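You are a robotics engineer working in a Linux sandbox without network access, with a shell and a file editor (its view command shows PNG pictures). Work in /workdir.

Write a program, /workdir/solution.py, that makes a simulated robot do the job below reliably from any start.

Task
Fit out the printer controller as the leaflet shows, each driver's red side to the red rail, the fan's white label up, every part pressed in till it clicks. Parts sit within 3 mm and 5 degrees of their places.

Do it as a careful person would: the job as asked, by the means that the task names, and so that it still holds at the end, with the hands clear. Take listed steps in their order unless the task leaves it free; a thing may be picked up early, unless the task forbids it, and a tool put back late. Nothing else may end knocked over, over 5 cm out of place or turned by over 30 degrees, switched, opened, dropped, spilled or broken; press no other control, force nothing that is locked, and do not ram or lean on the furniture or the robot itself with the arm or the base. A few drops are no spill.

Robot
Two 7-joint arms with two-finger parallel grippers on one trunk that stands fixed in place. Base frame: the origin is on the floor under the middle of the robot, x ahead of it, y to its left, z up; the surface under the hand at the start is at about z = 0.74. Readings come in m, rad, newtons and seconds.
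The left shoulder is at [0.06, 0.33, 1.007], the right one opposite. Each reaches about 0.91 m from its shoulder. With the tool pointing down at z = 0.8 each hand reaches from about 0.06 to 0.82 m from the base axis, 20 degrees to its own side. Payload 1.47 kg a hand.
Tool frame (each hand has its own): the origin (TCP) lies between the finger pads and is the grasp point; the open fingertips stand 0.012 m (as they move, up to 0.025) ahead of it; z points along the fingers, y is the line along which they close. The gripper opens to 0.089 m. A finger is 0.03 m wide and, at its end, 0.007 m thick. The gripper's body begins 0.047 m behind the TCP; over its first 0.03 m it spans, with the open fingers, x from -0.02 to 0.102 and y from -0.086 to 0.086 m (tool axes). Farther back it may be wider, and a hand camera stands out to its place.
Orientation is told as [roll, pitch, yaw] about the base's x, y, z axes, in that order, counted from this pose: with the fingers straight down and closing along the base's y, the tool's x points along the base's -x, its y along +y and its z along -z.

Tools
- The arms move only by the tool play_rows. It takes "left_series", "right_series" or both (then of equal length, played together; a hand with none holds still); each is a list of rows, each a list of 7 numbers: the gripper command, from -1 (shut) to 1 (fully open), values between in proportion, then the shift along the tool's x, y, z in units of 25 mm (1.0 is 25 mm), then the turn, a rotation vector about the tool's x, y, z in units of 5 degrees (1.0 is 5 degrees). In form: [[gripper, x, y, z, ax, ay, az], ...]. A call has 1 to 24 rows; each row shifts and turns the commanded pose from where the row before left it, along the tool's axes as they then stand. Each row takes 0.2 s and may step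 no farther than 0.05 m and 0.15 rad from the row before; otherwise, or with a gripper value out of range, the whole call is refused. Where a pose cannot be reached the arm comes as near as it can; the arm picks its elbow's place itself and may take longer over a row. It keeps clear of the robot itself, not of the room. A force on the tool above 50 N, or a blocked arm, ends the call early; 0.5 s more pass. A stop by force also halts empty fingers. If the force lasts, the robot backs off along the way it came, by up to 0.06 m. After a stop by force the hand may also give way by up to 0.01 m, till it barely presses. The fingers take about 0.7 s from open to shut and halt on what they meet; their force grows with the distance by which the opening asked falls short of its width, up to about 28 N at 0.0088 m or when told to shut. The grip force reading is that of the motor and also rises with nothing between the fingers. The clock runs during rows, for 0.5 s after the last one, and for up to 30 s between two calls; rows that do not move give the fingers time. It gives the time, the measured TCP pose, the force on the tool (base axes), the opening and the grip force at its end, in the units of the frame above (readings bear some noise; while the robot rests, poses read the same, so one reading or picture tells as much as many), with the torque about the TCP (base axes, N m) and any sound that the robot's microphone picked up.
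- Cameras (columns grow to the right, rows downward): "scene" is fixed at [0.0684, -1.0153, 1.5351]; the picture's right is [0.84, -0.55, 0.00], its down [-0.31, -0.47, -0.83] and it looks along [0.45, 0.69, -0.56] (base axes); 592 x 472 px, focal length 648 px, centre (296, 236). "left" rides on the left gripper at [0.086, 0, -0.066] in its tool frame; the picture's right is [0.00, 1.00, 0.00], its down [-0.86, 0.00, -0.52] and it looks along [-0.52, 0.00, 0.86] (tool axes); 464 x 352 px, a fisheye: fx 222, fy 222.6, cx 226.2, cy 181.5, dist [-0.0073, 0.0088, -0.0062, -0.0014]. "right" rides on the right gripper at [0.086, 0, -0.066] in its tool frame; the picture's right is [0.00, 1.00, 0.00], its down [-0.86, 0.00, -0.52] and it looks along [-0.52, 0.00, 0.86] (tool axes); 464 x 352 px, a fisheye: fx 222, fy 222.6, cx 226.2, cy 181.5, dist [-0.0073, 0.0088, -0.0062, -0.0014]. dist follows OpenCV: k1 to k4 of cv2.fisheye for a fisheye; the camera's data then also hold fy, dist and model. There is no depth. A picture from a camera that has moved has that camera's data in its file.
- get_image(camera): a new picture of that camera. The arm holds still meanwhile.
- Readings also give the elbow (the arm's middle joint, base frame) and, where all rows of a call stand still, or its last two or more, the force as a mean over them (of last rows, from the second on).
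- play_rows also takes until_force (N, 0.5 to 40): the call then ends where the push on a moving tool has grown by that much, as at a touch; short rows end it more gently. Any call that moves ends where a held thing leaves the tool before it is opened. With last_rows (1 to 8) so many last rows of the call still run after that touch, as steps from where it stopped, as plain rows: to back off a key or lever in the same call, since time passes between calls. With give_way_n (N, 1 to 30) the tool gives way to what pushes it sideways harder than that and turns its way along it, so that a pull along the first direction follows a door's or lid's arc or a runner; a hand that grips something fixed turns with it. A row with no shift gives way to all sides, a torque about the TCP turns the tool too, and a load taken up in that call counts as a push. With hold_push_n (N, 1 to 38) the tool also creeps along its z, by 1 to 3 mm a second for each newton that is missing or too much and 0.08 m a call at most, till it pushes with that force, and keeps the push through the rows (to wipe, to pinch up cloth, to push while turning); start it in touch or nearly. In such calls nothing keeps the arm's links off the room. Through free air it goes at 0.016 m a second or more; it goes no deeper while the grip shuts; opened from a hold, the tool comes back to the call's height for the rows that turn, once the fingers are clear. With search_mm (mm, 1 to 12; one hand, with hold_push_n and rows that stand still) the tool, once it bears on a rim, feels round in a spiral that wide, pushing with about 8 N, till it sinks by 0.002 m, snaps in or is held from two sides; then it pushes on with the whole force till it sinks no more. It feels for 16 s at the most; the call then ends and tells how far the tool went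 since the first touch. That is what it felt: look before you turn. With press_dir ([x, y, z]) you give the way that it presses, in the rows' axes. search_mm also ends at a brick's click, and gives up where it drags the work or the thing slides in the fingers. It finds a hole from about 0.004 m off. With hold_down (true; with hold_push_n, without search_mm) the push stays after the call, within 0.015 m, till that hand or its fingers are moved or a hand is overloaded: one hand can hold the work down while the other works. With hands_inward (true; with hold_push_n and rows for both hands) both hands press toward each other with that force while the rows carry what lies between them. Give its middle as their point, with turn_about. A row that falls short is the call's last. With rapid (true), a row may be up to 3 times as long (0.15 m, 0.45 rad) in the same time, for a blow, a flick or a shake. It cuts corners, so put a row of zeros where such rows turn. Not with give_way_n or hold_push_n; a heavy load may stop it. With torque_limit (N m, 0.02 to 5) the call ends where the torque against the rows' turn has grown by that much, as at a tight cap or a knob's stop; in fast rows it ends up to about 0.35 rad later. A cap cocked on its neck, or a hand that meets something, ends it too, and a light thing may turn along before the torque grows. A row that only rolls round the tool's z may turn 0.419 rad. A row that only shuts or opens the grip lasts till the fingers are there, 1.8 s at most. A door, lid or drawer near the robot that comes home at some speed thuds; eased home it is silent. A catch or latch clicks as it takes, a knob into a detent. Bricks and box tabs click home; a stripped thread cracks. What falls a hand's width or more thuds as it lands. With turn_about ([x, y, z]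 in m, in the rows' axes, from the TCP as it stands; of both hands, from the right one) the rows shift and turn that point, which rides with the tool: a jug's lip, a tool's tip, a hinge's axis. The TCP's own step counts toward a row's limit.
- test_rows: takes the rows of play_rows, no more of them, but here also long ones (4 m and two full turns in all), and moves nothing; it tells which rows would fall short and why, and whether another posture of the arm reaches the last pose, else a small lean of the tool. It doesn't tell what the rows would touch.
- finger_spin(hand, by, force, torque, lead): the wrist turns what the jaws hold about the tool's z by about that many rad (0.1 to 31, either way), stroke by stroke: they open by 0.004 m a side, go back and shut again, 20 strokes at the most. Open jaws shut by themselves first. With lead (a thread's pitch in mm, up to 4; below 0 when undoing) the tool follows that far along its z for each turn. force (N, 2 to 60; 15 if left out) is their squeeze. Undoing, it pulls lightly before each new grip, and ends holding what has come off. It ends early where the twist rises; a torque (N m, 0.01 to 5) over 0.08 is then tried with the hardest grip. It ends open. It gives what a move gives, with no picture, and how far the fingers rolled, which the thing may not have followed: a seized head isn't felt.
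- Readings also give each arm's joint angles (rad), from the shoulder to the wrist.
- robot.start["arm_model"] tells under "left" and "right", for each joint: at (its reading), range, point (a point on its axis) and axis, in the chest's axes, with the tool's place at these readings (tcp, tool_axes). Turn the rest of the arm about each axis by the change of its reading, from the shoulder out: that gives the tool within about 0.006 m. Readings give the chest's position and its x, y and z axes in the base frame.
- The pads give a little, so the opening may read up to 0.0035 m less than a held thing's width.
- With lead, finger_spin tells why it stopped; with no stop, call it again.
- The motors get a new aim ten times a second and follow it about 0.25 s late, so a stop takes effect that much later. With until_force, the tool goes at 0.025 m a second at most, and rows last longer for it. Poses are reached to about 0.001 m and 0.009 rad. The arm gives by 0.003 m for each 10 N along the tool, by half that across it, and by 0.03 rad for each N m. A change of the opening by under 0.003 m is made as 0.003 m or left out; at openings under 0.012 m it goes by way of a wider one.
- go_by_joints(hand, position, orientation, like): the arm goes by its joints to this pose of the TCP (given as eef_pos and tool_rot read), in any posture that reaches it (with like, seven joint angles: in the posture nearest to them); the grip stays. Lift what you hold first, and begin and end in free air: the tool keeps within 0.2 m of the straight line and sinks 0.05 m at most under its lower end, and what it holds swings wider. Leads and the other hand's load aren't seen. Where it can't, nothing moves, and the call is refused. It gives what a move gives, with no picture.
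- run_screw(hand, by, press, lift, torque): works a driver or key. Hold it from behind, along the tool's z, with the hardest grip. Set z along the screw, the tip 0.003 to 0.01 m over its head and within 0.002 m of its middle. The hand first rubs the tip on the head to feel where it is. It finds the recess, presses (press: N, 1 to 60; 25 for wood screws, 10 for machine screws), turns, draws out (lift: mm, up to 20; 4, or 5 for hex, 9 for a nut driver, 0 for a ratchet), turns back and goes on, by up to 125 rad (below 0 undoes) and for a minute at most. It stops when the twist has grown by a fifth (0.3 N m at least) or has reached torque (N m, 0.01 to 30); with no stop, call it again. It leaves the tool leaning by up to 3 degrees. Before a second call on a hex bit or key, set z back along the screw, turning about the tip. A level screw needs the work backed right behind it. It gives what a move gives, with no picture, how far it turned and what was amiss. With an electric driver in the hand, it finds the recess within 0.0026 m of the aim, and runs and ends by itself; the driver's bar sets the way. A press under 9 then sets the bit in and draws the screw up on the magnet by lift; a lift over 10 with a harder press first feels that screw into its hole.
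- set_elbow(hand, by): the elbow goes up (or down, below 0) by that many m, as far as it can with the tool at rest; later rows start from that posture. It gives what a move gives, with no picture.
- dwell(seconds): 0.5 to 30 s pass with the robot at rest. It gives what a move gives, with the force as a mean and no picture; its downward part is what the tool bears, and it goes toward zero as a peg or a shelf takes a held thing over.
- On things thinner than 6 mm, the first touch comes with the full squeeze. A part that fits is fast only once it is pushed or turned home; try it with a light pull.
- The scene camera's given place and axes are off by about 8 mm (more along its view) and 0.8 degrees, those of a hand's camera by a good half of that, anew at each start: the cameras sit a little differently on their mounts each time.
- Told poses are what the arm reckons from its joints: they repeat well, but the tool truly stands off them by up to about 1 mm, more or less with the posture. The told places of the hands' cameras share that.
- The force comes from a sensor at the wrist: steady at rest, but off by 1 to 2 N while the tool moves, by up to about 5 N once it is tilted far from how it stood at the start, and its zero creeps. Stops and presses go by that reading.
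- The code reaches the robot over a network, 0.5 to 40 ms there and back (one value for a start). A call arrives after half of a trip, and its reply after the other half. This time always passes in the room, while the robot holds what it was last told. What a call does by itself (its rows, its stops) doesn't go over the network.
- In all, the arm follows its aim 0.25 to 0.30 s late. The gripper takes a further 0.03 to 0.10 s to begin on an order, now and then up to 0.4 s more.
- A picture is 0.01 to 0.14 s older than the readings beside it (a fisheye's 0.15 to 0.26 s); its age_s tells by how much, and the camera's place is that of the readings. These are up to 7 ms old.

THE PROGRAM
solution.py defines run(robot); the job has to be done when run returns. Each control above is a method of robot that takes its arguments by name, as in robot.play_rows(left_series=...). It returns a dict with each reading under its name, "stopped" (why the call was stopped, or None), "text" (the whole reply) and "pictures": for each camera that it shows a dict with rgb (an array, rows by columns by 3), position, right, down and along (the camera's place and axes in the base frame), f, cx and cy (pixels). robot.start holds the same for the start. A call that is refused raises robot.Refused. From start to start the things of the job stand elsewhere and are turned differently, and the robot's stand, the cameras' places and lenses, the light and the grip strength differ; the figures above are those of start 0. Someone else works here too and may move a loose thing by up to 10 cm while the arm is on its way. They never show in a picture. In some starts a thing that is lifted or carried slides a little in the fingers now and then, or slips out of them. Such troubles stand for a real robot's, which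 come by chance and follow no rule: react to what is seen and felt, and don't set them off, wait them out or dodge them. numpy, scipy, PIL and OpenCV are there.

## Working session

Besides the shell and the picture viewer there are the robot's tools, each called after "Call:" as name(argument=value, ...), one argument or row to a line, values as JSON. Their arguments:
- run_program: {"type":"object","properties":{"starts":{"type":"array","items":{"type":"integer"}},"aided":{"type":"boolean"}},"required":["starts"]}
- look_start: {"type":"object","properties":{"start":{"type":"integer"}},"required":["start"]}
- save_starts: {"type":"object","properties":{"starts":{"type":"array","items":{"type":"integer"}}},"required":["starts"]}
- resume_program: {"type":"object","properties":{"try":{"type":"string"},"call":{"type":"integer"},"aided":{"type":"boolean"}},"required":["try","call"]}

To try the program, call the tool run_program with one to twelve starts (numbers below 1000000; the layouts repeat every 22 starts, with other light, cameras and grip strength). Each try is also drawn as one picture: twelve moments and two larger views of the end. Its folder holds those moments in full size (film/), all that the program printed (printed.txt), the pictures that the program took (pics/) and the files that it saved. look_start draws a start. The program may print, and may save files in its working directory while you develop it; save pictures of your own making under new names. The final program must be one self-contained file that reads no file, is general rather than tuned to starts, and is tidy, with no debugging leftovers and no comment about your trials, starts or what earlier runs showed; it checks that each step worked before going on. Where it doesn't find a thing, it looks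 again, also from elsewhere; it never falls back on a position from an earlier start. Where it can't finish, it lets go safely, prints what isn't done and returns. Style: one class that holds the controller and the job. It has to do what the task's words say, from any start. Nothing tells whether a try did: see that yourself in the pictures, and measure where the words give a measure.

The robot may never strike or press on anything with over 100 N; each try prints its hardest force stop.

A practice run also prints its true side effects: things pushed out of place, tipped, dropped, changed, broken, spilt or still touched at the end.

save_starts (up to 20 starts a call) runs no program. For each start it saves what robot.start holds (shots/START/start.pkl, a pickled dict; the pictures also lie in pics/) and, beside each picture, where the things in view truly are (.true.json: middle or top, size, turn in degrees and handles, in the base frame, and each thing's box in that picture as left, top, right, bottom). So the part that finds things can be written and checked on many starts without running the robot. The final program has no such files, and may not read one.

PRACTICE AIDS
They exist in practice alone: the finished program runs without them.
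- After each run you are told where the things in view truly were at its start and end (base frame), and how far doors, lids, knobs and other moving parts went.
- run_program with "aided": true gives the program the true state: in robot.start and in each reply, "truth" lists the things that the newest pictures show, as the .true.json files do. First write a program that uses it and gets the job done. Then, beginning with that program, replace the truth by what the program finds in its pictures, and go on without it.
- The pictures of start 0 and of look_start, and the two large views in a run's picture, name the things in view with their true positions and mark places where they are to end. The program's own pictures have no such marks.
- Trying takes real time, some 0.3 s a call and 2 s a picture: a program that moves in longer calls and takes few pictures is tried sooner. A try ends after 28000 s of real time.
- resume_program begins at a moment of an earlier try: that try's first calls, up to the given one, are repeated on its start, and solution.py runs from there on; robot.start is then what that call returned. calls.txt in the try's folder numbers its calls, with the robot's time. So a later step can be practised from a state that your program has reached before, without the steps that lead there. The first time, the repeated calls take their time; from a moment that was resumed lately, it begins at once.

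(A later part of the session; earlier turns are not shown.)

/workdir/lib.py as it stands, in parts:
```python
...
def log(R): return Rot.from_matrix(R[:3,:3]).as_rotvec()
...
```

```bash
cd /workdir; cat kin.py lib.py lib2.py mk.sh m5.py; cat exp7.py
```

```text
from core import *
class Kin:
    def __init__(s,start,h):
        a=start['arm_model'][h]; C=pose(np.array(start['chest axes']).T,start['chest position'])
        s.at=np.array(a['at']); s.lim=np.array(a['range']); s.p=put(C,a['point']); s.w=np.array(a['axis'])@C[:3,:3].T; s.w/=np.linalg.norm(s.w,axis=1)[:,None]
        s.T=C@pose(np.array(a['tool_axes']).T,a['tcp'])
    def fk(s,q):
        R=np.eye(3); t=np.zeros(3); P=[];W=[]
        for p,w,d in zip(s.p,s.w,q-s.at):
            P.append(R@p+t); W.append(R@w); r=rot(w*d); t=t+R@(p-r@p); R=R@r
        return pose(R,t)@s.T,np.array(P),np.array(W)
    def ik(s,T,q,n=40,pref=None):
        q=np.array(q,float)
        for i in range(n):
            A,P,W=s.fk(q); e=np.r_[T[:3,3]-A[:3,3],.3*log(T[:3,:3]@A[:3,:3].T)]; J=np.r_[np.cross(W,A[:3,3]-P).T,.3*W.T]
            Ji=J.T@np.linalg.inv(J@J.T+1e-4*np.eye(6)); d=Ji@e
            if pref is not None and i<n-5: d+=(np.eye(7)-Ji@J)@((pref-q)*[.3,0,.5,0,.1,0,0])
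            q=np.clip(q+d*min(1,.4/(abs(d).max()+1e-9)),s.lim[:,0]+.03,s.lim[:,1]-.03)
        return q,np.linalg.norm(e),np.linalg.svd(J)[1][-1],P
def aim(p,yaw,tilt): return pose(rpy2R([0,D(tilt),D(yaw)]),p)
if __name__=='__main__':
    st=pickle.load(open('shots/5/start.pkl','rb'))
    L=pickle.load(open('runs/005_start0/log.pkl','rb'))
    K={h:Kin(st,h) for h in('left','right')}
    for p in L[4::7]:
        h=p['cam']; print((untwist(inv(toolT(p))@K[h].fk(np.array(p['read'][h+'_joint angles']))[0])*[1e3,1e3,1e3,57,57,57]).round(1),p['read'][h+'_joint angles'])
    k=K['right']
    for spot in([.38,-.1,.77],[.38,-.25,.77],[.45,-.1,.77]):
      for yaw in(-30,-60,-90,-120,-150,-180):
        o=[]
        for tilt in(38,0,-58):
            pref=np.array([np.arctan2(spot[1]+.33,spot[0]-.06),.3,0,1.8,0,1,0]); q0=pref.copy(); q0[6]=-2.7-D(yaw)
            q,e,sv,P=k.ik(aim(spot,yaw,-tilt),q0,pref=pref); o.append('%s e%.3f s%.3f'%(q.round(1),e,sv))
        print(spot,yaw,*o)
import numpy as np, cv2, pickle, time
from scipy.spatial.transform import Rotation as Rot
np.set_printoptions(suppress=True,linewidth=160)
D=np.radians; R0=np.diag([-1.,1.,-1.])
def rot(v): return cv2.Rodrigues(np.asarray(v,float))[0]
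def log(R): return Rot.from_matrix(R[:3,:3]).as_rotvec()
def pose(R=np.eye(3),t=(0,0,0)):
    T=np.eye(4); T[:3,:3]=R; T[:3,3]=t; return T
def inv(T): return pose(T[:3,:3].T,-T[:3,:3].T@T[:3,3])
def put(T,X): return np.asarray(X)@T[:3,:3].T+T[:3,3]
def twist(x): return pose(rot(x[3:6]),x[:3])
def untwist(T): return np.r_[T[:3,3],log(T)]
def rpy2R(r): return Rot.from_euler('xyz',r).as_matrix()@R0
def aim(p,yaw,tilt=0,roll=0): return pose(rpy2R([D(roll),D(tilt),D(yaw)]),p)
def mm(T): return (untwist(T)*[1e3,1e3,1e3,57.3,57.3,57.3]).round(2)
CAM=np.array([0.086,0,-0.066]); AL=np.array([-0.52,0,0.854])
class B:
    def __init__(s,robot):
        s.r=robot; s.last=robot.start; s.grip={'left':1.,'right':1.}; s.log=[]
    def T(s,h): return pose(rpy2R(s.last[h+'_tool_rot']),s.last[h+'_eef_pos'])
    def rows(s,h,T,step=0.045,ang=0.14,frm=None):
        A=s.T(h) if frm is None else frm; rv=log(inv(A)@T); d=T[:3,3]-A[:3,3]
        n=int(max(1,np.ceil(np.linalg.norm(d)/step),np.ceil(np.linalg.norm(rv)/ang)))
        return [[float(x) for x in (s.grip[h],*((A[:3,:3]@rot(rv*i/n)).T@d/n/0.025),*(rv/n/D(5)))] for i in range(n)]
    def play(s,h,rows,**k):
        for i in range(0,len(rows),24):
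            s.last=s.r.play_rows(**{h+'_series':rows[i:i+24]},**k)
            if s.last['stopped']: print('STOP',s.last['stopped']); break
        return s.last
    def still(s,h,n=2,**k): return s.play(h,[[s.grip[h],0,0,0,0,0,0]]*n,**k)
    def move(s,h,T,step=0.045,ang=0.14,rest=0,**k):
        r=s.play(h,s.rows(h,T,step,ang)+[[s.grip[h],0,0,0,0,0,0]]*rest,**k); e=mm(inv(T)@s.T(h))
        if not k and (np.linalg.norm(e[:3])>2 or np.linalg.norm(e[3:])>1): print('  miss',h,T[:3,3].round(3),e)
        return r
    def setgrip(s,h,w,n=3):
        s.grip[h]=float(np.clip(w/0.089*2-1,-1,1)); return s.still(h,n)
    def pic(s,c,tag=''):
        r=s.r.get_image(camera=c); p=dict(r['pictures'][c]); p.update(cam=c,tag=tag,truth=r.get('truth'),read={k:v for k,v in s.last.items() if k not in('pictures','text','truth')}); s.log.append(p); return p
    def look(s,h,t,dist,yaw,pitch,tag,roll=0,off=(0,0,0)):
        R=aim((0,0,0),yaw,pitch,roll)[:3,:3]
        s.move(h,pose(R,np.array(t)-R@AL*dist-R@CAM+off),rest=2); return s.pic(h,tag)
    def save(s): pickle.dump(s.log,open('log.pkl','wb'))
def dz(T,z): return pose(T[:3,:3],T[:3,3]+[0,0,z])
def grasp(a,d,p,w):
    a=np.array(a,float); d=np.array(d,float)/np.linalg.norm(d); return pose(np.c_[np.cross(a,d),a,d],(np.array(p)-tipz(w)*d)*1e-3)
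class C(B):
    def view(s,h,tag): p=s.pic(h,tag); return p,toolT(p)@MT[h]
    def fitw(s,views,m,W,sig=(4,3,3,2,2,1.5,1.5,1,1,.7,.7),prior=(3e4,3),others=()):
        W0=W; P=np.diag([prior[0]]*3+[prior[1]]*3).astype(float)
        for sg in sig:
            H=P.copy(); g=-P@untwist(inv(W0)@W)
            for p,Cm in views:
                T=inv(Cm)@W; (h,b),=measure(p,[(m,T),(fing(FING,p['read'][p['cam']+'_width']*1e3),inv(MT[p['cam']]))]+[(a,inv(Cm)@x) for a,x in others],window(p,m,T,10),sg); H+=h; g+=b
            W=W@twist(np.linalg.solve(H,g)*1.2)
        print('   fit moved',mm(inv(W0)@W)); return W
    def grip_(s,h,w):
        s.grip[h]=float(np.clip(w/89*2-1,-1,1)); s.still(h,4); print('   grip',w,'->',s.last[h+'_width'],s.last[h+'_grasp_force'],s.last[h+'_force'])
    def go(s,h,T,**k): return s.move(h,T,rest=0 if k else 2,**k)
    def say(s,h,tag):
        r=s.last; print('  ',tag,r[h+'_eef_pos'],r[h+'_force'],r[h+'_width'],r['stopped'] and r['stopped'][:90],{k:v for k,v in r.items() if not k.startswith(('left','right','chest','text','pictures','truth','stopped','clock','arm_model'))})
    def push(s,h,T,fs=(3,8,14,22,32)):
        for f in fs:
            s.last=s.r.play_rows(**{h+'_series':s.rows(h,T,.002)[:24]},until_force=f); s.say(h,'push %g'%f)
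    def do(s,h,tag,rows,**k):
        t=s.last['clock']; s.last=s.r.play_rows(**{h+'_series':rows},**k); s.say(h,tag+' %.1fs'%(s.last['clock']-t))
    def press(s,h,mode):
        g=s.grip[h]; Z=[[g,0,0,0,0,0,0]]; s.do(h,'touch',[[g,0,0,.08,0,0,0]]*8,until_force=5)
        for f in(10,18,27,37):
            s.do(h,'hold%d'%f,Z*6,hold_push_n=f,give_way_n=1.5)
            if s.last.get('heard'): break
        if mode=='steps':
            for k in(.66,.35,.12): s.do(h,'ease',Z*4,hold_push_n=max(1,f*k),give_way_n=1)
    def jup(s,h,d):
        s.last=s.r.go_by_joints(hand=h,position=list(np.add(s.last[h+'_eef_pos'],[0,0,d])),orientation=s.last[h+'_tool_rot'],like=s.last[h+'_joint angles']); s.say(h,'jup')
        s.do(h,'up25',[[s.grip[h],0,0,-1,0,0,0]])
def yawof(T): return np.degrees(np.arctan2(T[0,1]*-1,T[1,1]))
def flat(W): return pose(rot([0,0,np.arctan2(W[1,0],W[0,0])]),W[:3,3])
def near(Ts,yaw): return min(Ts,key=lambda T:abs((yawof(T)-yaw+180)%360-180))
# mk.sh expN.py -> solution.py for experiments
(cat core.py; tail -n +2 shapes.py; cat lib.py m5.py lib2.py $1) > solution.py
MT={"right":np.array([[1.5e-05, -0.857169, -0.515036, 0.085457], [1.0, -0.000167, 0.000307, -0.001998], [-0.000349, -0.515036, 0.857169, -0.063523], [0.0, 0.0, 0.0, 1.0]]),"left":np.array([[0.001667, -0.853975, -0.520311, 0.090097], [0.999998, 0.001153, 0.001311, -0.002699], [-0.000519, -0.520312, 0.853976, -0.064411], [0.0, 0.0, 0.0, 1.0]])}
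def run(robot):
    b=C(robot); h='right'; MT[h]=np.array(M0)
    try:
        b.move('left',aim([0.4,0.35,1.05],0)); b.grip_(h,20); mc=case(CASE); W=np.array(W0)
        b.look(h,W[:3,3],.18,-60,15,'case'); W=b.fitw([(b.log[-1],toolT(b.log[-1])@MT[h])],mc,W); print(W.round(3))
        T=near([W@grasp((0,k,0),(0,0,-1),(0,-53,1.2),2) for k in(1,-1)],-20); b.go(h,dz(T,.04)); b.grip_(h,13); b.go(h,dz(T,.012)); b.move(h,T,step=.002,until_force=4); b.say(h,'down'); b.grip_(h,0); G=inv(b.T(h))@W
        b.go(h,dz(T,.04)); b.still(h,3); b.say(h,'weight'); print(b.last['right_wrist_torque']); v=b.view(h,'carried'); b.fitw([v],mc,b.T(h)@G,sig=(5,5,4,4,3,3,2,2,1.5,1,.7)); b.pic('scene')
        T=pose(rot([0,0,D(-90)]),[.385,-.05,.751])@inv(G); b.go(h,dz(T,.05)); b.still(h,3); v=b.view(h,'carried'); b.fitw([v],mc,b.T(h)@G,sig=(5,5,4,4,3,3,2,2,1.5,1,.7)); b.go(h,dz(T,.02)); b.move(h,dz(T,-.002),step=.002,until_force=6); b.say(h,'set'); print(mm(inv(T)@b.T(h))); b.grip_(h,13); b.jup(h,.03)
        b.go(h,aim([.4,-.3,1.0],-30))
    finally: b.save()
M0= [[0.002548, -0.85581, -0.517284, 0.09175], [0.999975, -0.00123, 0.006961, 0.000636], [-0.006594, -0.517289, 0.855786, -0.062488], [0.0, 0.0, 0.0, 1.0]]
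W0= [[0.931408, 0.348618, -0.104615, 0.506898], [-0.350428, 0.936589, 0.001156, -0.08791], [0.098384, 0.035584, 0.994512, 0.758395], [0.0, 0.0, 0.0, 1.0]]
```

```bash
cd /workdir; cat exp4.py exp6.py; cat t8.py; ls shots/5 shots/5/pics; python3 -c "
import json;d=json.load(open('shots/5/pics/000_scene.true.json'));print(json.dumps(d)[:5000])"
```

```text
def run(robot):
    b=C(robot); h='right'; S=np.array([.37,-.24,.7405]); Z=np.array([0,0,1.])
    try:
        b.move('left',aim([0.4,0.35,1.05],0)); b.grip_(h,45)
        mc=case(CASE); WC=pose(rot([0,0,-np.pi/2]),[.549,-.04,.7625])
        s13,c13=np.sin(D(13)),np.cos(D(13))
        for name,m,upv,yaw,xy,z in(('driver',driver(DRV),(c13,0,-s13),-161+180,(.427,-.147),.74),('plug',plug(PLUG),(0,1,0),44,(.598,-.17),.752)):
            print(name); W=rest(m,upv,D(yaw),xy,z); c=put(W,(m.lo+m.hi)/2)
            V=[]
            for y in(-30,-100): b.look(h,c,.135,y,15,name); V.append((b.log[-1],toolT(b.log[-1])@MT[h]))
            W=b.fitw(V,m,W); c=put(W,(m.lo+m.hi)/2)
            ax=W[:3,1] if name=='driver' else W[:3,0]; w=20.7 if name=='driver' else 17.3
            head=W[:3,2]*[1,1,0]; head/=np.linalg.norm(head); y0=np.degrees(np.arctan2(-head[1],-head[0])); y0=y0-360*(y0>20); print('yaw',y0)
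            T=aim([c[0],c[1],z+.002+tipz(w)*1e-3],y0)
            b.move(h,aim(dz(T,.06)[:3,3],(y0-100)/2)); b.go(h,dz(T,.05)); b.grip_(h,w+12); b.go(h,T); b.pic(h,'pre'); b.grip_(h,0); G=inv(b.T(h))@W
            b.go(h,dz(T,.06)); b.pic(h,'held')
            T=aim(S+[0,0,.0025+tipz(w)*1e-3],-75); b.move(h,aim(dz(T,.08)[:3,3],(y0-75)/2)); b.go(h,dz(T,.04)); b.go(h,T); W=b.T(h)@G; b.grip_(h,w+12); b.go(h,dz(T,.03))
            V=[b.view(h,'spot')]
            t0,t1=(-35,50) if name=='driver' else (-35,55)
            R=aim(S,-75,t0)[:3,:3]; b.go(h,pose(R,S+[0,0,.06]))
            V.append(b.view(h,'spot')); W=b.fitw(V,m,W)
            head=W[:3,2]*[1,1,0]; head/=np.linalg.norm(head); y0=np.degrees(np.arctan2(-head[1],-head[0])); R=aim(S,y0,t0)[:3,:3]
            N=W[:3,3]+head*(.0235 if name=='driver' else .026); N[2]=S[2]+.001
            T=pose(R,N-R@[.015,0,tipz(w)*1e-3]); b.go(h,dz(T,.03)); b.go(h,T); b.pic(h,'pre'); b.grip_(h,0); G=inv(b.T(h))@W
            b.go(h,dz(T,.05)); p,Cm=b.view(h,'held'); b.fitw([(p,Cm)],m,b.T(h)@G,prior=(1e6,30))
            T=aim(S,y0,t1); P=put(T@G,m.pts).reshape(-1,3); F=put(T,[-.015,0,tipz(w)*1e-3]); print('lowest part',P[:,2].min()-S[2],'finger',F[2]-S[2],'tilt',np.degrees(np.arccos((T@G)[2,2])))
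            T=dz(T,S[2]-P[:,2].min()+.0003); b.go(h,dz(T,.04)); b.pic(h,'over'); b.go(h,T); b.say(h,'down'); b.pic(h,'down'); W=b.T(h)@G; b.grip_(h,w+12); b.say(h,'open'); b.pic(h,'released'); b.go(h,dz(T,.04))
            W=pose(rot([0,0,np.arctan2(W[1,1],W[0,1])-np.pi/2]) if name=='driver' else rot([0,0,np.arctan2(W[1,0],W[0,0])]),[W[0,3],W[1,3],S[2]])
            V=[b.view(h,'stand')]; w=13.9 if name=='driver' else 12.7
            Gs=[W@grasp((0,s,0),(0,0,-1),(0,0,11.5),w) for s in(1,-1)]; T=min(Gs,key=lambda T:abs(log(inv(aim(S,-100))@T)[2])); b.go(h,dz(T,.03)); V.append(b.view(h,'stand')); W=b.fitw(V,m,W)
            Gs=[W@grasp((0,s,0),(0,0,-1),(0,0,11.5),w) for s in(1,-1)]; T=min(Gs,key=lambda T:abs(log(inv(aim(S,-100))@T)[2])); T=aim(T[:3,3],np.degrees(np.arctan2(-T[1,0],-T[0,0])))
            b.go(h,T); b.pic(h,'pre'); b.grip_(h,0); G=inv(b.T(h))@W; b.go(h,dz(T,.08))
            sock=pose(t=[-.052,.025,0]) if name=='driver' else pose(t=[-.06,-.027,0])
            if name=='plug' and G[0,0]<0: G=G@twist([0,0,0,0,0,np.pi])
            T=WC@sock@inv(G); y1=np.degrees(np.arctan2(-T[1,0],-T[0,0])); y1=y1-360*(y1>20); print('insert yaw',y1)
            b.move(h,aim(dz(T,.07)[:3,3],(y1-100)/2)); b.go(h,dz(T,.06)); b.go(h,dz(T,.02)); v=b.view(h,'hover'); W=b.fitw([v],m,b.T(h)@G,prior=(1e6,30),sig=(1.5,1,1,.7,.7,.7),others=[(mc,WC)]); WC=b.fitw([v],mc,WC,others=[(m,W)],sig=(2,1.5,1,1,.7,.7))
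            T=WC@sock@inv(G); b.go(h,dz(T,.011)); print('goal',T[:3,3].round(4),mm(inv(dz(T,.011))@b.T(h))); b.push(h,dz(T,-.008)); b.pic(h,'pushed'); b.grip_(h,w+6); b.go(h,dz(T,.05)); b.pic(h,'after'); b.grip_(h,45)
            b.move(h,aim([.48,-.15,.88],(y1-30)/2))
    finally: b.save()
def run(robot):
    b=C(robot); h='left'; S=np.array([.37,.24,.7405]); FL=twist([0,0,0,0,0,np.pi])
    try:
        b.move('right',aim([0.4,-0.4,1.05],0)); b.grip_(h,45)
        mc=case(CASE); WC=pose(rot([0,0,-np.pi/2]),[.549,-.04,.7625])
        def two(m,W,ys,d=.135,tag=''):
            V=[]
            for y in ys: b.look(h,put(W,(m.lo+m.hi)/2),d,y,15,tag); V.append((b.log[-1],toolT(b.log[-1])@MT[h]))
            return b.fitw(V,m,W)
        def insert(m,G,sock,yaw,mode,w,base=None,mb=mc):
            WB=WC if base is None else base
            k=near([WB@sock@inv(G),WB@sock@FL@inv(G)],yaw); F=inv(WB)@k
            b.go(h,pose(k[:3,:3],[k[0,3],k[1,3],max(k[2,3]+.03,b.T(h)[2,3])])); b.go(h,dz(k,.02)); v=b.view(h,'hover'); W=b.T(h)@G
            b.fitw([v],m,W,prior=(1e6,30),sig=(1.5,1,1,.7,.7,.7),others=[(mb,WB)]); WB=flat(b.fitw([v],mb,WB,others=[(m,W)],sig=(2,1.5,1,1,.7,.7)))
            T=WB@F; b.go(h,dz(T,.012)); print('goal',T[:3,3].round(4),mm(inv(dz(T,.012))@b.T(h))); b.press(h,mode); b.grip_(h,w+8); b.say(h,'open')
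            if mode=='joints': b.jup(h,.02)
            else: b.do(h,'up25',[[b.grip[h],0,0,-1,0,0,0]])
            b.go(h,dz(T,.06)); b.pic(h,'after'); return WB
        print('fuse'); m=fuse(FUSE); W=two(m,rest(m,(0,-1,0),D(-20),(.428,.007),.74),(60,150),tag='fuse')
        if W[1,2]>0: W=two(m,rest(m,(0,1,0),D(-20),(.428,.007),.74),(60,150),tag='fuse')
        if W[2,1]<0: W=W@FL
        c=put(W,[0,0,.012]); y0=np.degrees(np.arctan2(W[1,2],W[0,2]))%360; print('yaw',y0)
        T=aim([c[0],c[1],.7412+tipz(19)*1e-3],y0); b.go(h,dz(T,.04)); b.grip_(h,30); b.go(h,T); b.pic(h,'pre'); b.grip_(h,0); G=inv(b.T(h))@W; b.go(h,dz(T,.06)); b.pic(h,'held')
        T=aim(S+[0,0,.001+tipz(19)*1e-3],75); b.move(h,aim(dz(T,.08)[:3,3],(y0+75)/2)); b.go(h,dz(T,.04)); b.go(h,T); W=b.T(h)@G; b.grip_(h,30); b.go(h,dz(T,.03)); V=[b.view(h,'spot')]
        s,c=np.sin(D(58)),np.cos(D(58)); e=np.array([0,s,-c]); d=-np.array([0,c,s]); g=grasp(np.cross(d,e),d,np.array([0,-2.4,13.5])+15*e,19)
        b.go(h,dz(W@g,.03)); V.append(b.view(h,'spot')); W=b.fitw(V,m,W); hd=W[:3,2]*[1,1,0]; hd/=np.linalg.norm(hd); W=pose(np.c_[np.cross([0,0,1],hd),[0,0,1],hd],[W[0,3],W[1,3],.7429]); T=W@g
        b.go(h,dz(T,.006)); b.move(h,dz(T,-.004),step=.002,until_force=2); b.say(h,'touch'); print(mm(inv(T)@b.T(h))); b.pic(h,'pre'); b.grip_(h,0); G=inv(b.T(h))@W; b.go(h,dz(T,.07)); v=b.view(h,'held'); b.fitw([v],m,b.T(h)@G,prior=(1e6,30))
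        mh=holder(dict(w=15.9,l=3.3,wall=3.2,h=8,b=.8)); WH=pose(rot([0,0,np.pi/2]),[.504,.145,.7525])
        b.go(h,aim([.42,.2,.86],40)); WH=flat(two(mh,WH,(60,0),.16,'holder')); T=WH@pose(t=[0,0,.004])@inv(G); print('yaw',yawof(T))
        b.go(h,dz(T,.04)); b.go(h,dz(T,.01)); b.pic(h,'hover'); b.move(h,dz(T,-.001),step=.002,until_force=3); b.say(h,'in holder'); print(mm(inv(T)@b.T(h))); b.pic(h,'down'); b.grip_(h,28); b.say(h,'open'); b.pic(h,'released'); b.go(h,dz(T,.05))
        W=WH@pose(t=[0,0,.001]); T=near([W@grasp((0,k,0),(0,0,-1),(0,0,10.5),5) for k in(1,-1)],90); b.go(h,dz(T,.03)); b.grip_(h,16); v=b.view(h,'stand'); b.fitw([v],m,W,others=[(mh,WH)])
        b.go(h,T); b.pic(h,'pre'); b.grip_(h,0); G=inv(b.T(h))@W; b.move(h,dz(T,.01),step=.002,until_force=30); b.say(h,'pull'); b.go(h,dz(T,.08))
        WC=insert(m,G,pose(t=[.024,-.029,0]),90,'joints',5)
        print('wifi'); m=wifi(WIFI); b.go(h,aim([.5,.15,.87],90)); W=flat(two(m,pose(rot([0,0,-np.pi/2]),[.504,.195,.7528]),(10,70),.15,'wifi')); m=wifi(WIFI,False)
        T=near([W@grasp((0,k,0),(0,0,-1),(0,0,13.5),5) for k in(1,-1)],90); b.go(h,dz(T,.04)); b.grip_(h,16); b.go(h,T); b.pic(h,'pre'); b.grip_(h,0); G=inv(b.T(h))@W
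        for k in(.003,.006,.01): b.move(h,dz(T,k),step=.002,until_force=30); b.say(h,'pull')
        b.go(h,dz(T,.08)); WC=insert(m,G,pose(t=[.052,-.003,0]),90,'steps',5)
        print('lid'); m=lid(LID); b.go(h,aim([.58,.1,.9],90)); b.grip_(h,65); W=flat(two(m,pose(rot([0,0,D(28)]),[.643,.157,.7578]),(90,30),.19,'lid'))
        T=near([W@grasp((0,k,0),(0,0,-1),(0,0,29.5),47) for k in(1,-1)],30); b.go(h,dz(T,.03)); b.go(h,T); b.grip_(h,0); G=inv(b.T(h))@W; b.go(h,dz(T,.07)); b.still(h,3); b.say(h,'lid weight'); b.pic('scene','lid')
        WC=insert(m,G,pose(t=[0,0,.0099]),90,'steps',47); WL=WC@pose(t=[0,0,.0099]); WL=flat(b.fitw([b.view(h,'lid on')],m,WL))
        print('fan'); mf=fan(FAN); b.move(h,aim([0.4,0.35,1.0],30)); h='right'; b.move(h,aim([.6,-.15,.9],-30)); b.grip_(h,55); W=flat(two(mf,pose(rot([0,0,D(-19)]),[.684,-.103,.7528]),(-80,-20),.15,'fan'))
        T=near([W@grasp((0,k,0),(0,0,-1),(0,0,11.5),40) for k in(1,-1)],-20); b.go(h,dz(T,.03)); b.go(h,T); b.grip_(h,0); G=inv(b.T(h))@W; b.go(h,dz(T,.1))
        insert(mf,G,pose(t=[0,0,.028]),-90,'joints',40,WL,m)
    finally: b.save()
import json,glob,numpy as np
for s in range(22):
    th={}
    for f in sum([glob.glob('shots/%d/pics/*.true.json'%k) for k in(s,s+22,s+44)],[]):
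        for t in json.load(open(f))['things']: th[(t['name'],tuple(t['centre']))]=t
    th=list(th.values()); g=lambda n:[t for t in th if n in t['name']]
    if not g('case'): print(s,'no case',len(th)); continue
    c=g('case')[0]; b=(g('board')+[dict(centre=[0,0],yaw=0)])[0]; a=np.radians(c['yaw']); R=np.array([[np.cos(a),-np.sin(a)],[np.sin(a),np.cos(a)]])
    S=np.array([[-52,25],[52,25],[-60,-27],[57,-29],[52,-3]])@R.T*1e-3+c['centre'][:2]
    d=lambda P,y:np.hypot(*(np.atleast_2d(P)[:,:2]-[.06,y]).T)
    P=np.array([t['centre'] for t in th if any(k in t['name'] for k in('driver','plug','fuse','fan','wifi','lid'))])
    far=np.sort(np.minimum(d(P,.33),d(P,-.33)))[::-1][:3]
    l=g('controller lid')
    print(s,'case',c['centre'][:2],c['yaw'],c['tilt'],'board',b['centre'][:2],b['yaw'],'R %.2f L %.2f'%(d(S,-.33).max(),d(S,.33).max()),'best %.2f'%np.minimum(d(S,.33),d(S,-.33)).max(),'far',far.round(2),'lid',[(t['centre'][:2],t['yaw'],t['tilt']) for t in l],len(P))
shots/5:
pics
start.pkl

shots/5/pics:
000_left.json
000_left.png
000_left.true.json
000_right.json
000_right.png
000_right.true.json
000_scene.json
000_scene.png
000_scene.true.json
{"time_s": 0.0, "things": [{"name": "controller case", "centre": [0.549, -0.04, 0.762], "size": [0.168, 0.108, 0.02], "yaw": -90.0, "tilt": 0, "foot_top_z": [0.752, 0.772], "box": [197, 250, 294, 332]}, {"name": "driver module", "centre": [0.688, -0.232, 0.76], "size": [0.017, 0.021, 0.023], "yaw": -59.0, "tilt": 103, "foot_top_z": [0.749, 0.771], "box": [198, 214, 211, 225]}, {"name": "driver module", "centre": [0.448, 0.074, 0.748], "size": [0.017, 0.021, 0.023], "yaw": 52.0, "tilt": 103, "foot_top_z": [0.737, 0.759], "box": [289, 344, 310, 365]}, {"name": "driver module", "centre": [0.695, -0.27, 0.76], "size": [0.017, 0.021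, 0.023], "yaw": 18.0, "tilt": 103, "foot_top_z": [0.749, 0.771], "box": [201, 202, 214, 214]}, {"name": "driver module", "centre": [0.427, -0.147, 0.748], "size": [0.017, 0.021, 0.023], "yaw": -161.0, "tilt": 103, "foot_top_z": [0.737, 0.759], "box": [328, 258, 344, 273]}, {"name": "driver module", "centre": [0.544, -0.344, 0.76], "size": [0.017, 0.021, 0.023], "yaw": -15.0, "tilt": 103, "foot_top_z": [0.749, 0.771], "box": [285, 192, 299, 204]}, {"name": "terminal plug", "centre": [0.598, -0.17, 0.758], "size": [0.018, 0.013, 0.023], "yaw": 44.0, "tilt": 90, "foot_top_z": [0.752, 0.765], "box": [234, 235, 248, 248]}, {"name": "terminal plug", "centre": [0.597, -0.307, 0.758], "size": [0.018, 0.013, 0.023], "yaw": 3.0, "tilt": 90, "foot_top_z": [0.752, 0.765], "box": [256, 199, 267, 210]}, {"name": "terminal plug", "centre": [0.705, -0.17, 0.758], "size": [0.018, 0.013, 0.023], "yaw": -166.0, "tilt": 90, "foot_top_z": [0.752, 0.765], "box": [178, 231, 190, 242]}, {"name": "flat fuse", "centre": [0.428, 0.007, 0.743], "size": [0.019, 0.005, 0.02], "yaw": -20.0, "tilt": 90, "foot_top_z": [0.74, 0.745], "box": [314, 321, 330, 334]}, {"name": "flat fuse", "centre": [0.406, -0.03, 0.743], "size": [0.019, 0.005, 0.02], "yaw": 176.0, "tilt": 90, "foot_top_z": [0.74, 0.745], "box": [332, 309, 346, 320]}, {"name": "wifi module", "centre": [0.504, 0.195, 0.767], "size": [0.025, 0.005, 0.028], "yaw": -90.0, "tilt": 0, "foot_top_z": [0.754, 0.781], "box": [229, 392, 239, 419]}, {"name": "controller lid", "centre": [0.643, 0.157, 0.774], "size": [0.168, 0.108, 0.044], "yaw": 28.0, "tilt": 0, "foot_top_z": [0.752, 0.796], "box": [65, 319, 211, 420]}, {"name": "lid fan", "centre": [0.684, -0.103, 0.762], "size": [0.04, 0.04, 0.02], "yaw": -19.0, "tilt": 0, "foot_top_z": [0.752, 0.772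], "box": [164, 243, 199, 271]}, {"name": "microfibre cloth", "centre": [0.608, -0.513, 0.76], "corners": [[0.691, -0.538, 0.741], [0.673, -0.41, 0.741], [0.579, -0.423, 0.755], [0.553, -0.582, 0.741]], "top_z": 0.797, "own_corners": [[0.596, -0.498, 0.741], [0.553, -0.582, 0.741], [0.68, -0.527, 0.741], [0.673, -0.41, 0.741]], "lies_open": 0.22, "box": [239, 136, 309, 187]}, {"name": "controller kit board", "centre": [0.609, -0.04, 0.75], "size": [0.66, 0.28, 0.021], "yaw": -90.0, "tilt": 0, "foot_top_z": [0.74, 0.761], "box": [6, 187, 330, 472]}]}
```

View /workdir/start0/pics/000_scene.png

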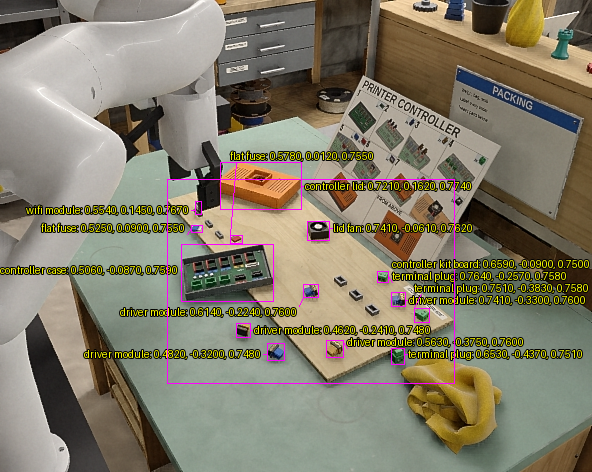

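```bash
cd /workdir; cat sheet.py mont.py up.py; python3 -c "
import pickle
for r in ['005_start0','006_start5','007_start5','010_start5','011_start0']:
    L=pickle.load(open('runs/%s/log.pkl'%r,'rb')); print(r,[(i,p['tag']) for i,p in enumerate(L)])
"; ls runs; ls tmp
```

```text
import pickle,cv2,numpy as np,sys
# sheet.py log out cols scale x0 y0 x1 y1 ids...
L=pickle.load(open(sys.argv[1],'rb')); c=int(sys.argv[3]); s=float(sys.argv[4]); x0,y0,x1,y1=map(int,sys.argv[5:9]); ims=[]
for i in map(int,sys.argv[9:]):
    im=cv2.resize(np.ascontiguousarray(L[i]['rgb'][y0:y1,x0:x1,::-1]),None,fx=s,fy=s,interpolation=cv2.INTER_CUBIC); im=(255*(im/255)**.8).astype(np.uint8)
    cv2.putText(im,str(i),(3,14),0,.5,(255,0,255),1); ims.append(im)
while len(ims)%c: ims.append(ims[0]*0)
cv2.imwrite(sys.argv[2],np.vstack([np.hstack(ims[i:i+c]) for i in range(0,len(ims),c)]))
import sys,cv2,numpy as np
# mont.py out scale cols x0 y0 x1 y1 files...
out=sys.argv[1]; s=float(sys.argv[2]); cols=int(sys.argv[3]); x0,y0,x1,y1=map(int,sys.argv[4:8])
ims=[]
for f in sys.argv[8:]:
    im=cv2.imread(f)[y0:y1,x0:x1]
    im=cv2.resize(im,None,fx=s,fy=s,interpolation=cv2.INTER_CUBIC)
    cv2.putText(im,f.split('/')[-1][:-4],(4,16),0,0.55,(0,0,255),2); ims.append(im)
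while len(ims)%cols: ims.append(ims[0]*0)
cv2.imwrite(out,np.vstack([np.hstack(ims[i:i+cols]) for i in range(0,len(ims),cols)]))
import sys,cv2
# usage: up.py src scale [x0 y0 x1 y1] out
a=sys.argv[1:]
im=cv2.imread(a[0]); s=float(a[1])
if len(a)>3:
    x0,y0,x1,y1=map(int,a[2:6]); im=im[y0:y1,x0:x1]
cv2.imwrite(a[-1],cv2.resize(im,None,fx=s,fy=s,interpolation=cv2.INTER_CUBIC))
005_start0 [(0, 'hand_side'), (1, 'hand_side20'), (2, 'hand_front20'), (3, 'hand_front'), (4, 'case'), (5, 'case'), (6, 'case'), (7, 'case'), (8, 'case'), (9, 'case'), (10, 'case'), (11, 'case'), (12, 'case'), (13, 'case'), (14, 'case'), (15, 'case'), (16, 'case'), (17, 'case'), (18, 'drvY'), (19, 'drvY'), (20, 'drvY'), (21, 'drvY'), (22, 'drvB'), (23, 'drvB'), (24, 'drvB'), (25, 'drvB'), (26, 'drvB'), (27, 'plug180'), (28, 'plug180'), (29, 'plug180'), (30, 'plug'), (31, 'plug'), (32, 'plug2'), (33, 'fan'), (34, 'fan'), (35, 'fuse'), (36, 'fuse'), (37, 'fuse'), (38, 'wifi'), (39, 'wifi'), (40, 'wifi'), (41, 'wifi'), (42, 'lid'), (43, 'lid'), (44, 'lid'), (45, 'leaf'), (46, 'leaf'), (47, 'leaf'), (48, 'leaf'), (49, 'leaf')]
006_start5 [(0, 'w0.089'), (1, 'w0.06'), (2, 'w0.04'), (3, 'w0.03'), (4, 'w0.02'), (5, 'w0.014'), (6, 'w0.005'), (7, 'w0'), (8, 'tilt'), (9, 'tilt'), (10, 'tilt'), (11, 'tilt'), (12, 'tilt'), (13, 'case'), (14, 'case'), (15, 'case'), (16, 'case'), (17, 'case'), (18, 'case'), (19, 'case'), (20, 'case'), (21, 'case'), (22, 'case'), (23, 'fuse'), (24, 'fuse'), (25, 'fuse'), (26, 'fuse2'), (27, 'fuse2'), (28, 'fuse2'), (29, 'fan'), (30, 'fan'), (31, 'fan'), (32, 'holders'), (33, 'holders'), (34, 'case'), (35, 'case'), (36, 'case'), (37, 'case'), (38, 'case'), (39, 'case'), (40, 'case'), (41, 'case'), (42, 'case'), (43, 'case'), (44, 'wifi'), (45, 'wifi'), (46, 'wifi'), (47, 'wifi'),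 (48, 'wifi'), (49, 'wifi'), (50, 'wifi'), (51, 'lid'), (52, 'lid'), (53, 'lid'), (54, 'lid'), (55, 'lid')]
007_start5 [(0, 'driver'), (1, 'driver'), (2, 'pre'), (3, 'held'), (4, 'spot'), (5, 'spot'), (6, 'pre'), (7, 'held'), (8, 'over'), (9, 'down'), (10, 'released'), (11, 'stand'), (12, 'stand'), (13, 'pre'), (14, 'hover'), (15, 'pushed'), (16, 'after'), (17, 'plug'), (18, 'plug'), (19, 'pre'), (20, 'held'), (21, 'spot'), (22, 'spot'), (23, 'pre'), (24, 'held'), (25, 'over'), (26, 'down'), (27, 'released'), (28, 'stand'), (29, 'stand'), (30, 'pre'), (31, 'hover'), (32, 'pushed'), (33, 'after')]
010_start5 [(0, 'fuse'), (1, 'fuse'), (2, 'fuse'), (3, 'fuse'), (4, 'pre'), (5, 'held'), (6, 'spot'), (7, 'spot'), (8, 'pre'), (9, 'held'), (10, 'holder'), (11, 'holder'), (12, 'hover'), (13, 'down'), (14, 'released'), (15, 'stand'), (16, 'pre'), (17, 'hover'), (18, 'after'), (19, 'wifi'), (20, 'wifi'), (21, 'pre'), (22, 'hover'), (23, 'after'), (24, 'lid'), (25, 'lid'), (26, 'lid'), (27, 'hover'), (28, 'after'), (29, 'lid on'), (30, 'fan'), (31, 'fan'), (32, 'hover'), (33, 'after')]
011_start0 [(0, 'case'), (1, 'carried'), (2, ''), (3, 'carried')]
003_start19
004_start0
005_start0
006_start5
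007_start5
008_start5
009_start5
010_start5
011_start0
Ts.pkl
a.png
b.png
ba0.pkl
c.png
case1.pkl
case2_0.pkl
case2_1.pkl
case3_0.pkl
case3_1.pkl
fan.png
fing.pkl
fuse.png
g0.png
g1.png
g2.png
he5.pkl
lid.png
mount0.pkl
o0
o1
o2
wifi.png
```

```bash
cd /workdir; python3 - <<'E'
import json,glob,numpy as np
for s in range(22):
    th={}
    for f in sum([glob.glob('shots/%d/pics/*.true.json'%k) for k in(s,)],[]):
        for t in json.load(open(f))['things']: th[(t['name'],tuple(t['centre']))]=t
    th=list(th.values())
    print(s,' | '.join('%s %.3f %.3f %.3f y%d t%d'%(t['name'].replace('controller ','').replace(' module','').replace('terminal ','').replace('flat ','').replace('microfibre ','').replace('kit ','').replace('lid fan','fan'),*t['centre'],t.get('yaw',0),t.get('tilt',0)) for t in th if any(k in t['name'] for k in('case','board','lid','wifi'))), len(th))
E
```

```text
0 case 0.506 -0.087 0.759 y-21 t6 | wifi 0.554 0.145 0.767 y-90 t0 | lid 0.721 0.162 0.774 y120 t0 | fan 0.741 -0.061 0.762 y-22 t0 | board 0.659 -0.090 0.750 y-90 t0 15
1 case 0.653 0.018 0.762 y-91 t0 | wifi 0.611 0.254 0.767 y-91 t0 | lid 0.710 0.294 0.774 y-92 t0 | fan 0.810 -0.088 0.762 y-21 t0 15
2 case 0.497 -0.057 0.758 y47 t5 | wifi 0.561 0.178 0.767 y-91 t0 | lid 0.716 0.217 0.774 y-96 t0 | fan 0.727 -0.156 0.762 y-94 t0 | board 0.661 -0.059 0.750 y-91 t0 15
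3 case 0.443 -0.085 0.757 y12 t5 | wifi 0.511 0.187 0.767 y-91 t0 | lid 0.642 0.151 0.774 y149 t0 | fan 0.702 -0.126 0.762 y74 t0 | board 0.613 -0.049 0.750 y-91 t0 15
4 case 0.599 0.010 0.762 y-90 t0 | wifi 0.554 0.245 0.767 y-90 t0 | lid 0.705 0.261 0.774 y-161 t0 | fan 0.722 0.073 0.762 y75 t0 14
5 case 0.549 -0.040 0.762 y-90 t0 | wifi 0.504 0.195 0.767 y-90 t0 | lid 0.643 0.157 0.774 y28 t0 | fan 0.684 -0.103 0.762 y-19 t0 | board 0.609 -0.040 0.750 y-90 t0 16
6 case 0.430 -0.038 0.757 y157 t5 | wifi 0.505 0.220 0.767 y-90 t0 | lid 0.683 0.177 0.774 y90 t0 | fan 0.579 -0.016 0.762 y177 t0 | board 0.611 -0.015 0.750 y-90 t0 15
7 case 0.549 -0.040 0.762 y-90 t0 | wifi 0.504 0.195 0.767 y-90 t0 | lid 0.660 0.158 0.774 y57 t0 | fan 0.665 0.002 0.762 y-139 t0 | board 0.609 -0.040 0.750 y-90 t0 15
8 case 0.649 -0.040 0.762 y-90 t0 | wifi 0.604 0.195 0.767 y-90 t0 | lid 0.751 0.195 0.774 y45 t0 | fan 0.800 -0.112 0.762 y14 t0 14
9 case 0.549 -0.006 0.762 y-112 t0 | wifi 0.499 0.245 0.767 y-90 t0 | lid 0.661 0.214 0.774 y-167 t0 | fan 0.731 0.020 0.762 y-20 t0 | board 0.606 0.010 0.750 y-90 t0 16
10 case 0.457 -0.023 0.759 y-4 t6 | wifi 0.504 0.195 0.767 y-90 t0 | lid 0.611 0.184 0.774 y93 t0 | fan 0.722 -0.153 0.762 y-29 t0 | board 0.609 -0.040 0.750 y-90 t0 16
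11 case 0.699 0.060 0.762 y-90 t0 | wifi 0.654 0.295 0.767 y-90 t0 | lid 0.768 0.300 0.774 y-45 t0 | fan 0.830 -0.053 0.762 y-41 t0 | board 0.759 0.060 0.750 y-90 t0 15
12 case 0.584 0.001 0.762 y5 t0 | wifi 0.554 0.245 0.767 y-90 t0 | lid 0.708 0.190 0.774 y87 t0 | fan 0.715 -0.025 0.762 y105 t0 | board 0.659 0.010 0.750 y-90 t0 15
13 case 0.568 0.000 0.762 y-94 t0 | wifi 0.554 0.245 0.767 y-90 t0 | lid 0.739 0.266 0.774 y-78 t0 | fan 0.785 0.029 0.762 y121 t0 14
14 case 0.530 -0.034 0.760 y-8 t2 | wifi 0.562 0.212 0.767 y-90 t0 | lid 0.702 0.186 0.774 y119 t0 | fan 0.729 -0.093 0.762 y129 t0 | board 0.669 -0.022 0.750 y-90 t0 16
15 case 0.549 -0.040 0.762 y-90 t0 | wifi 0.504 0.195 0.767 y-90 t0 | lid 0.606 0.213 0.774 y-179 t0 | fan 0.636 0.105 0.762 y-21 t0 | board 0.609 -0.040 0.750 y-90 t0 16
16 case 0.602 -0.150 0.762 y-90 t0 | wifi 0.558 0.085 0.767 y-90 t0 | lid 0.687 0.144 0.774 y-51 t0 | fan 0.770 -0.198 0.762 y139 t0 | board 0.662 -0.150 0.750 y-90 t0 15
17 case 0.619 -0.007 0.761 y2 t1 | wifi 0.605 0.191 0.767 y-90 t0 | lid 0.712 0.148 0.774 y-1 t0 | fan 0.819 0.028 0.762 y157 t0 | board 0.710 -0.045 0.750 y-90 t0 16
18 case 0.699 -0.140 0.762 y-90 t0 | wifi 0.654 0.095 0.767 y-90 t0 | lid 0.744 0.101 0.774 y-104 t0 | fan 0.833 -0.225 0.762 y163 t0 14
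19 case 0.599 -0.090 0.762 y-90 t0 | wifi 0.554 0.145 0.767 y-90 t0 | lid 0.713 0.130 0.774 y47 t0 | fan 0.788 -0.014 0.762 y62 t0 | board 0.659 -0.090 0.750 y-90 t0 15
20 case 0.603 0.017 0.762 y-91 t0 | wifi 0.564 0.253 0.767 y-91 t0 | lid 0.657 0.210 0.774 y98 t0 | fan 0.769 0.009 0.762 y-18 t0 15
21 case 0.646 -0.043 0.762 y-88 t0 | wifi 0.593 0.190 0.767 y-88 t0 | lid 0.730 0.211 0.774 y48 t0 | fan 0.830 0.066 0.762 y164 t0 14
```

```bash
cd /workdir; export OMP_NUM_THREADS=1; python3 sheet.py runs/007_start5/log.pkl tmp/a.png 4 1 0 0 464 352 0 2 3 6 7 9 11 13 14 16 17 31; python3 sheet.py runs/010_start5/log.pkl tmp/b.png 4 1 0 0 464 352 0 4 8 9 10 12 15 17 19 24 27 32
```

```text
(no output)
```

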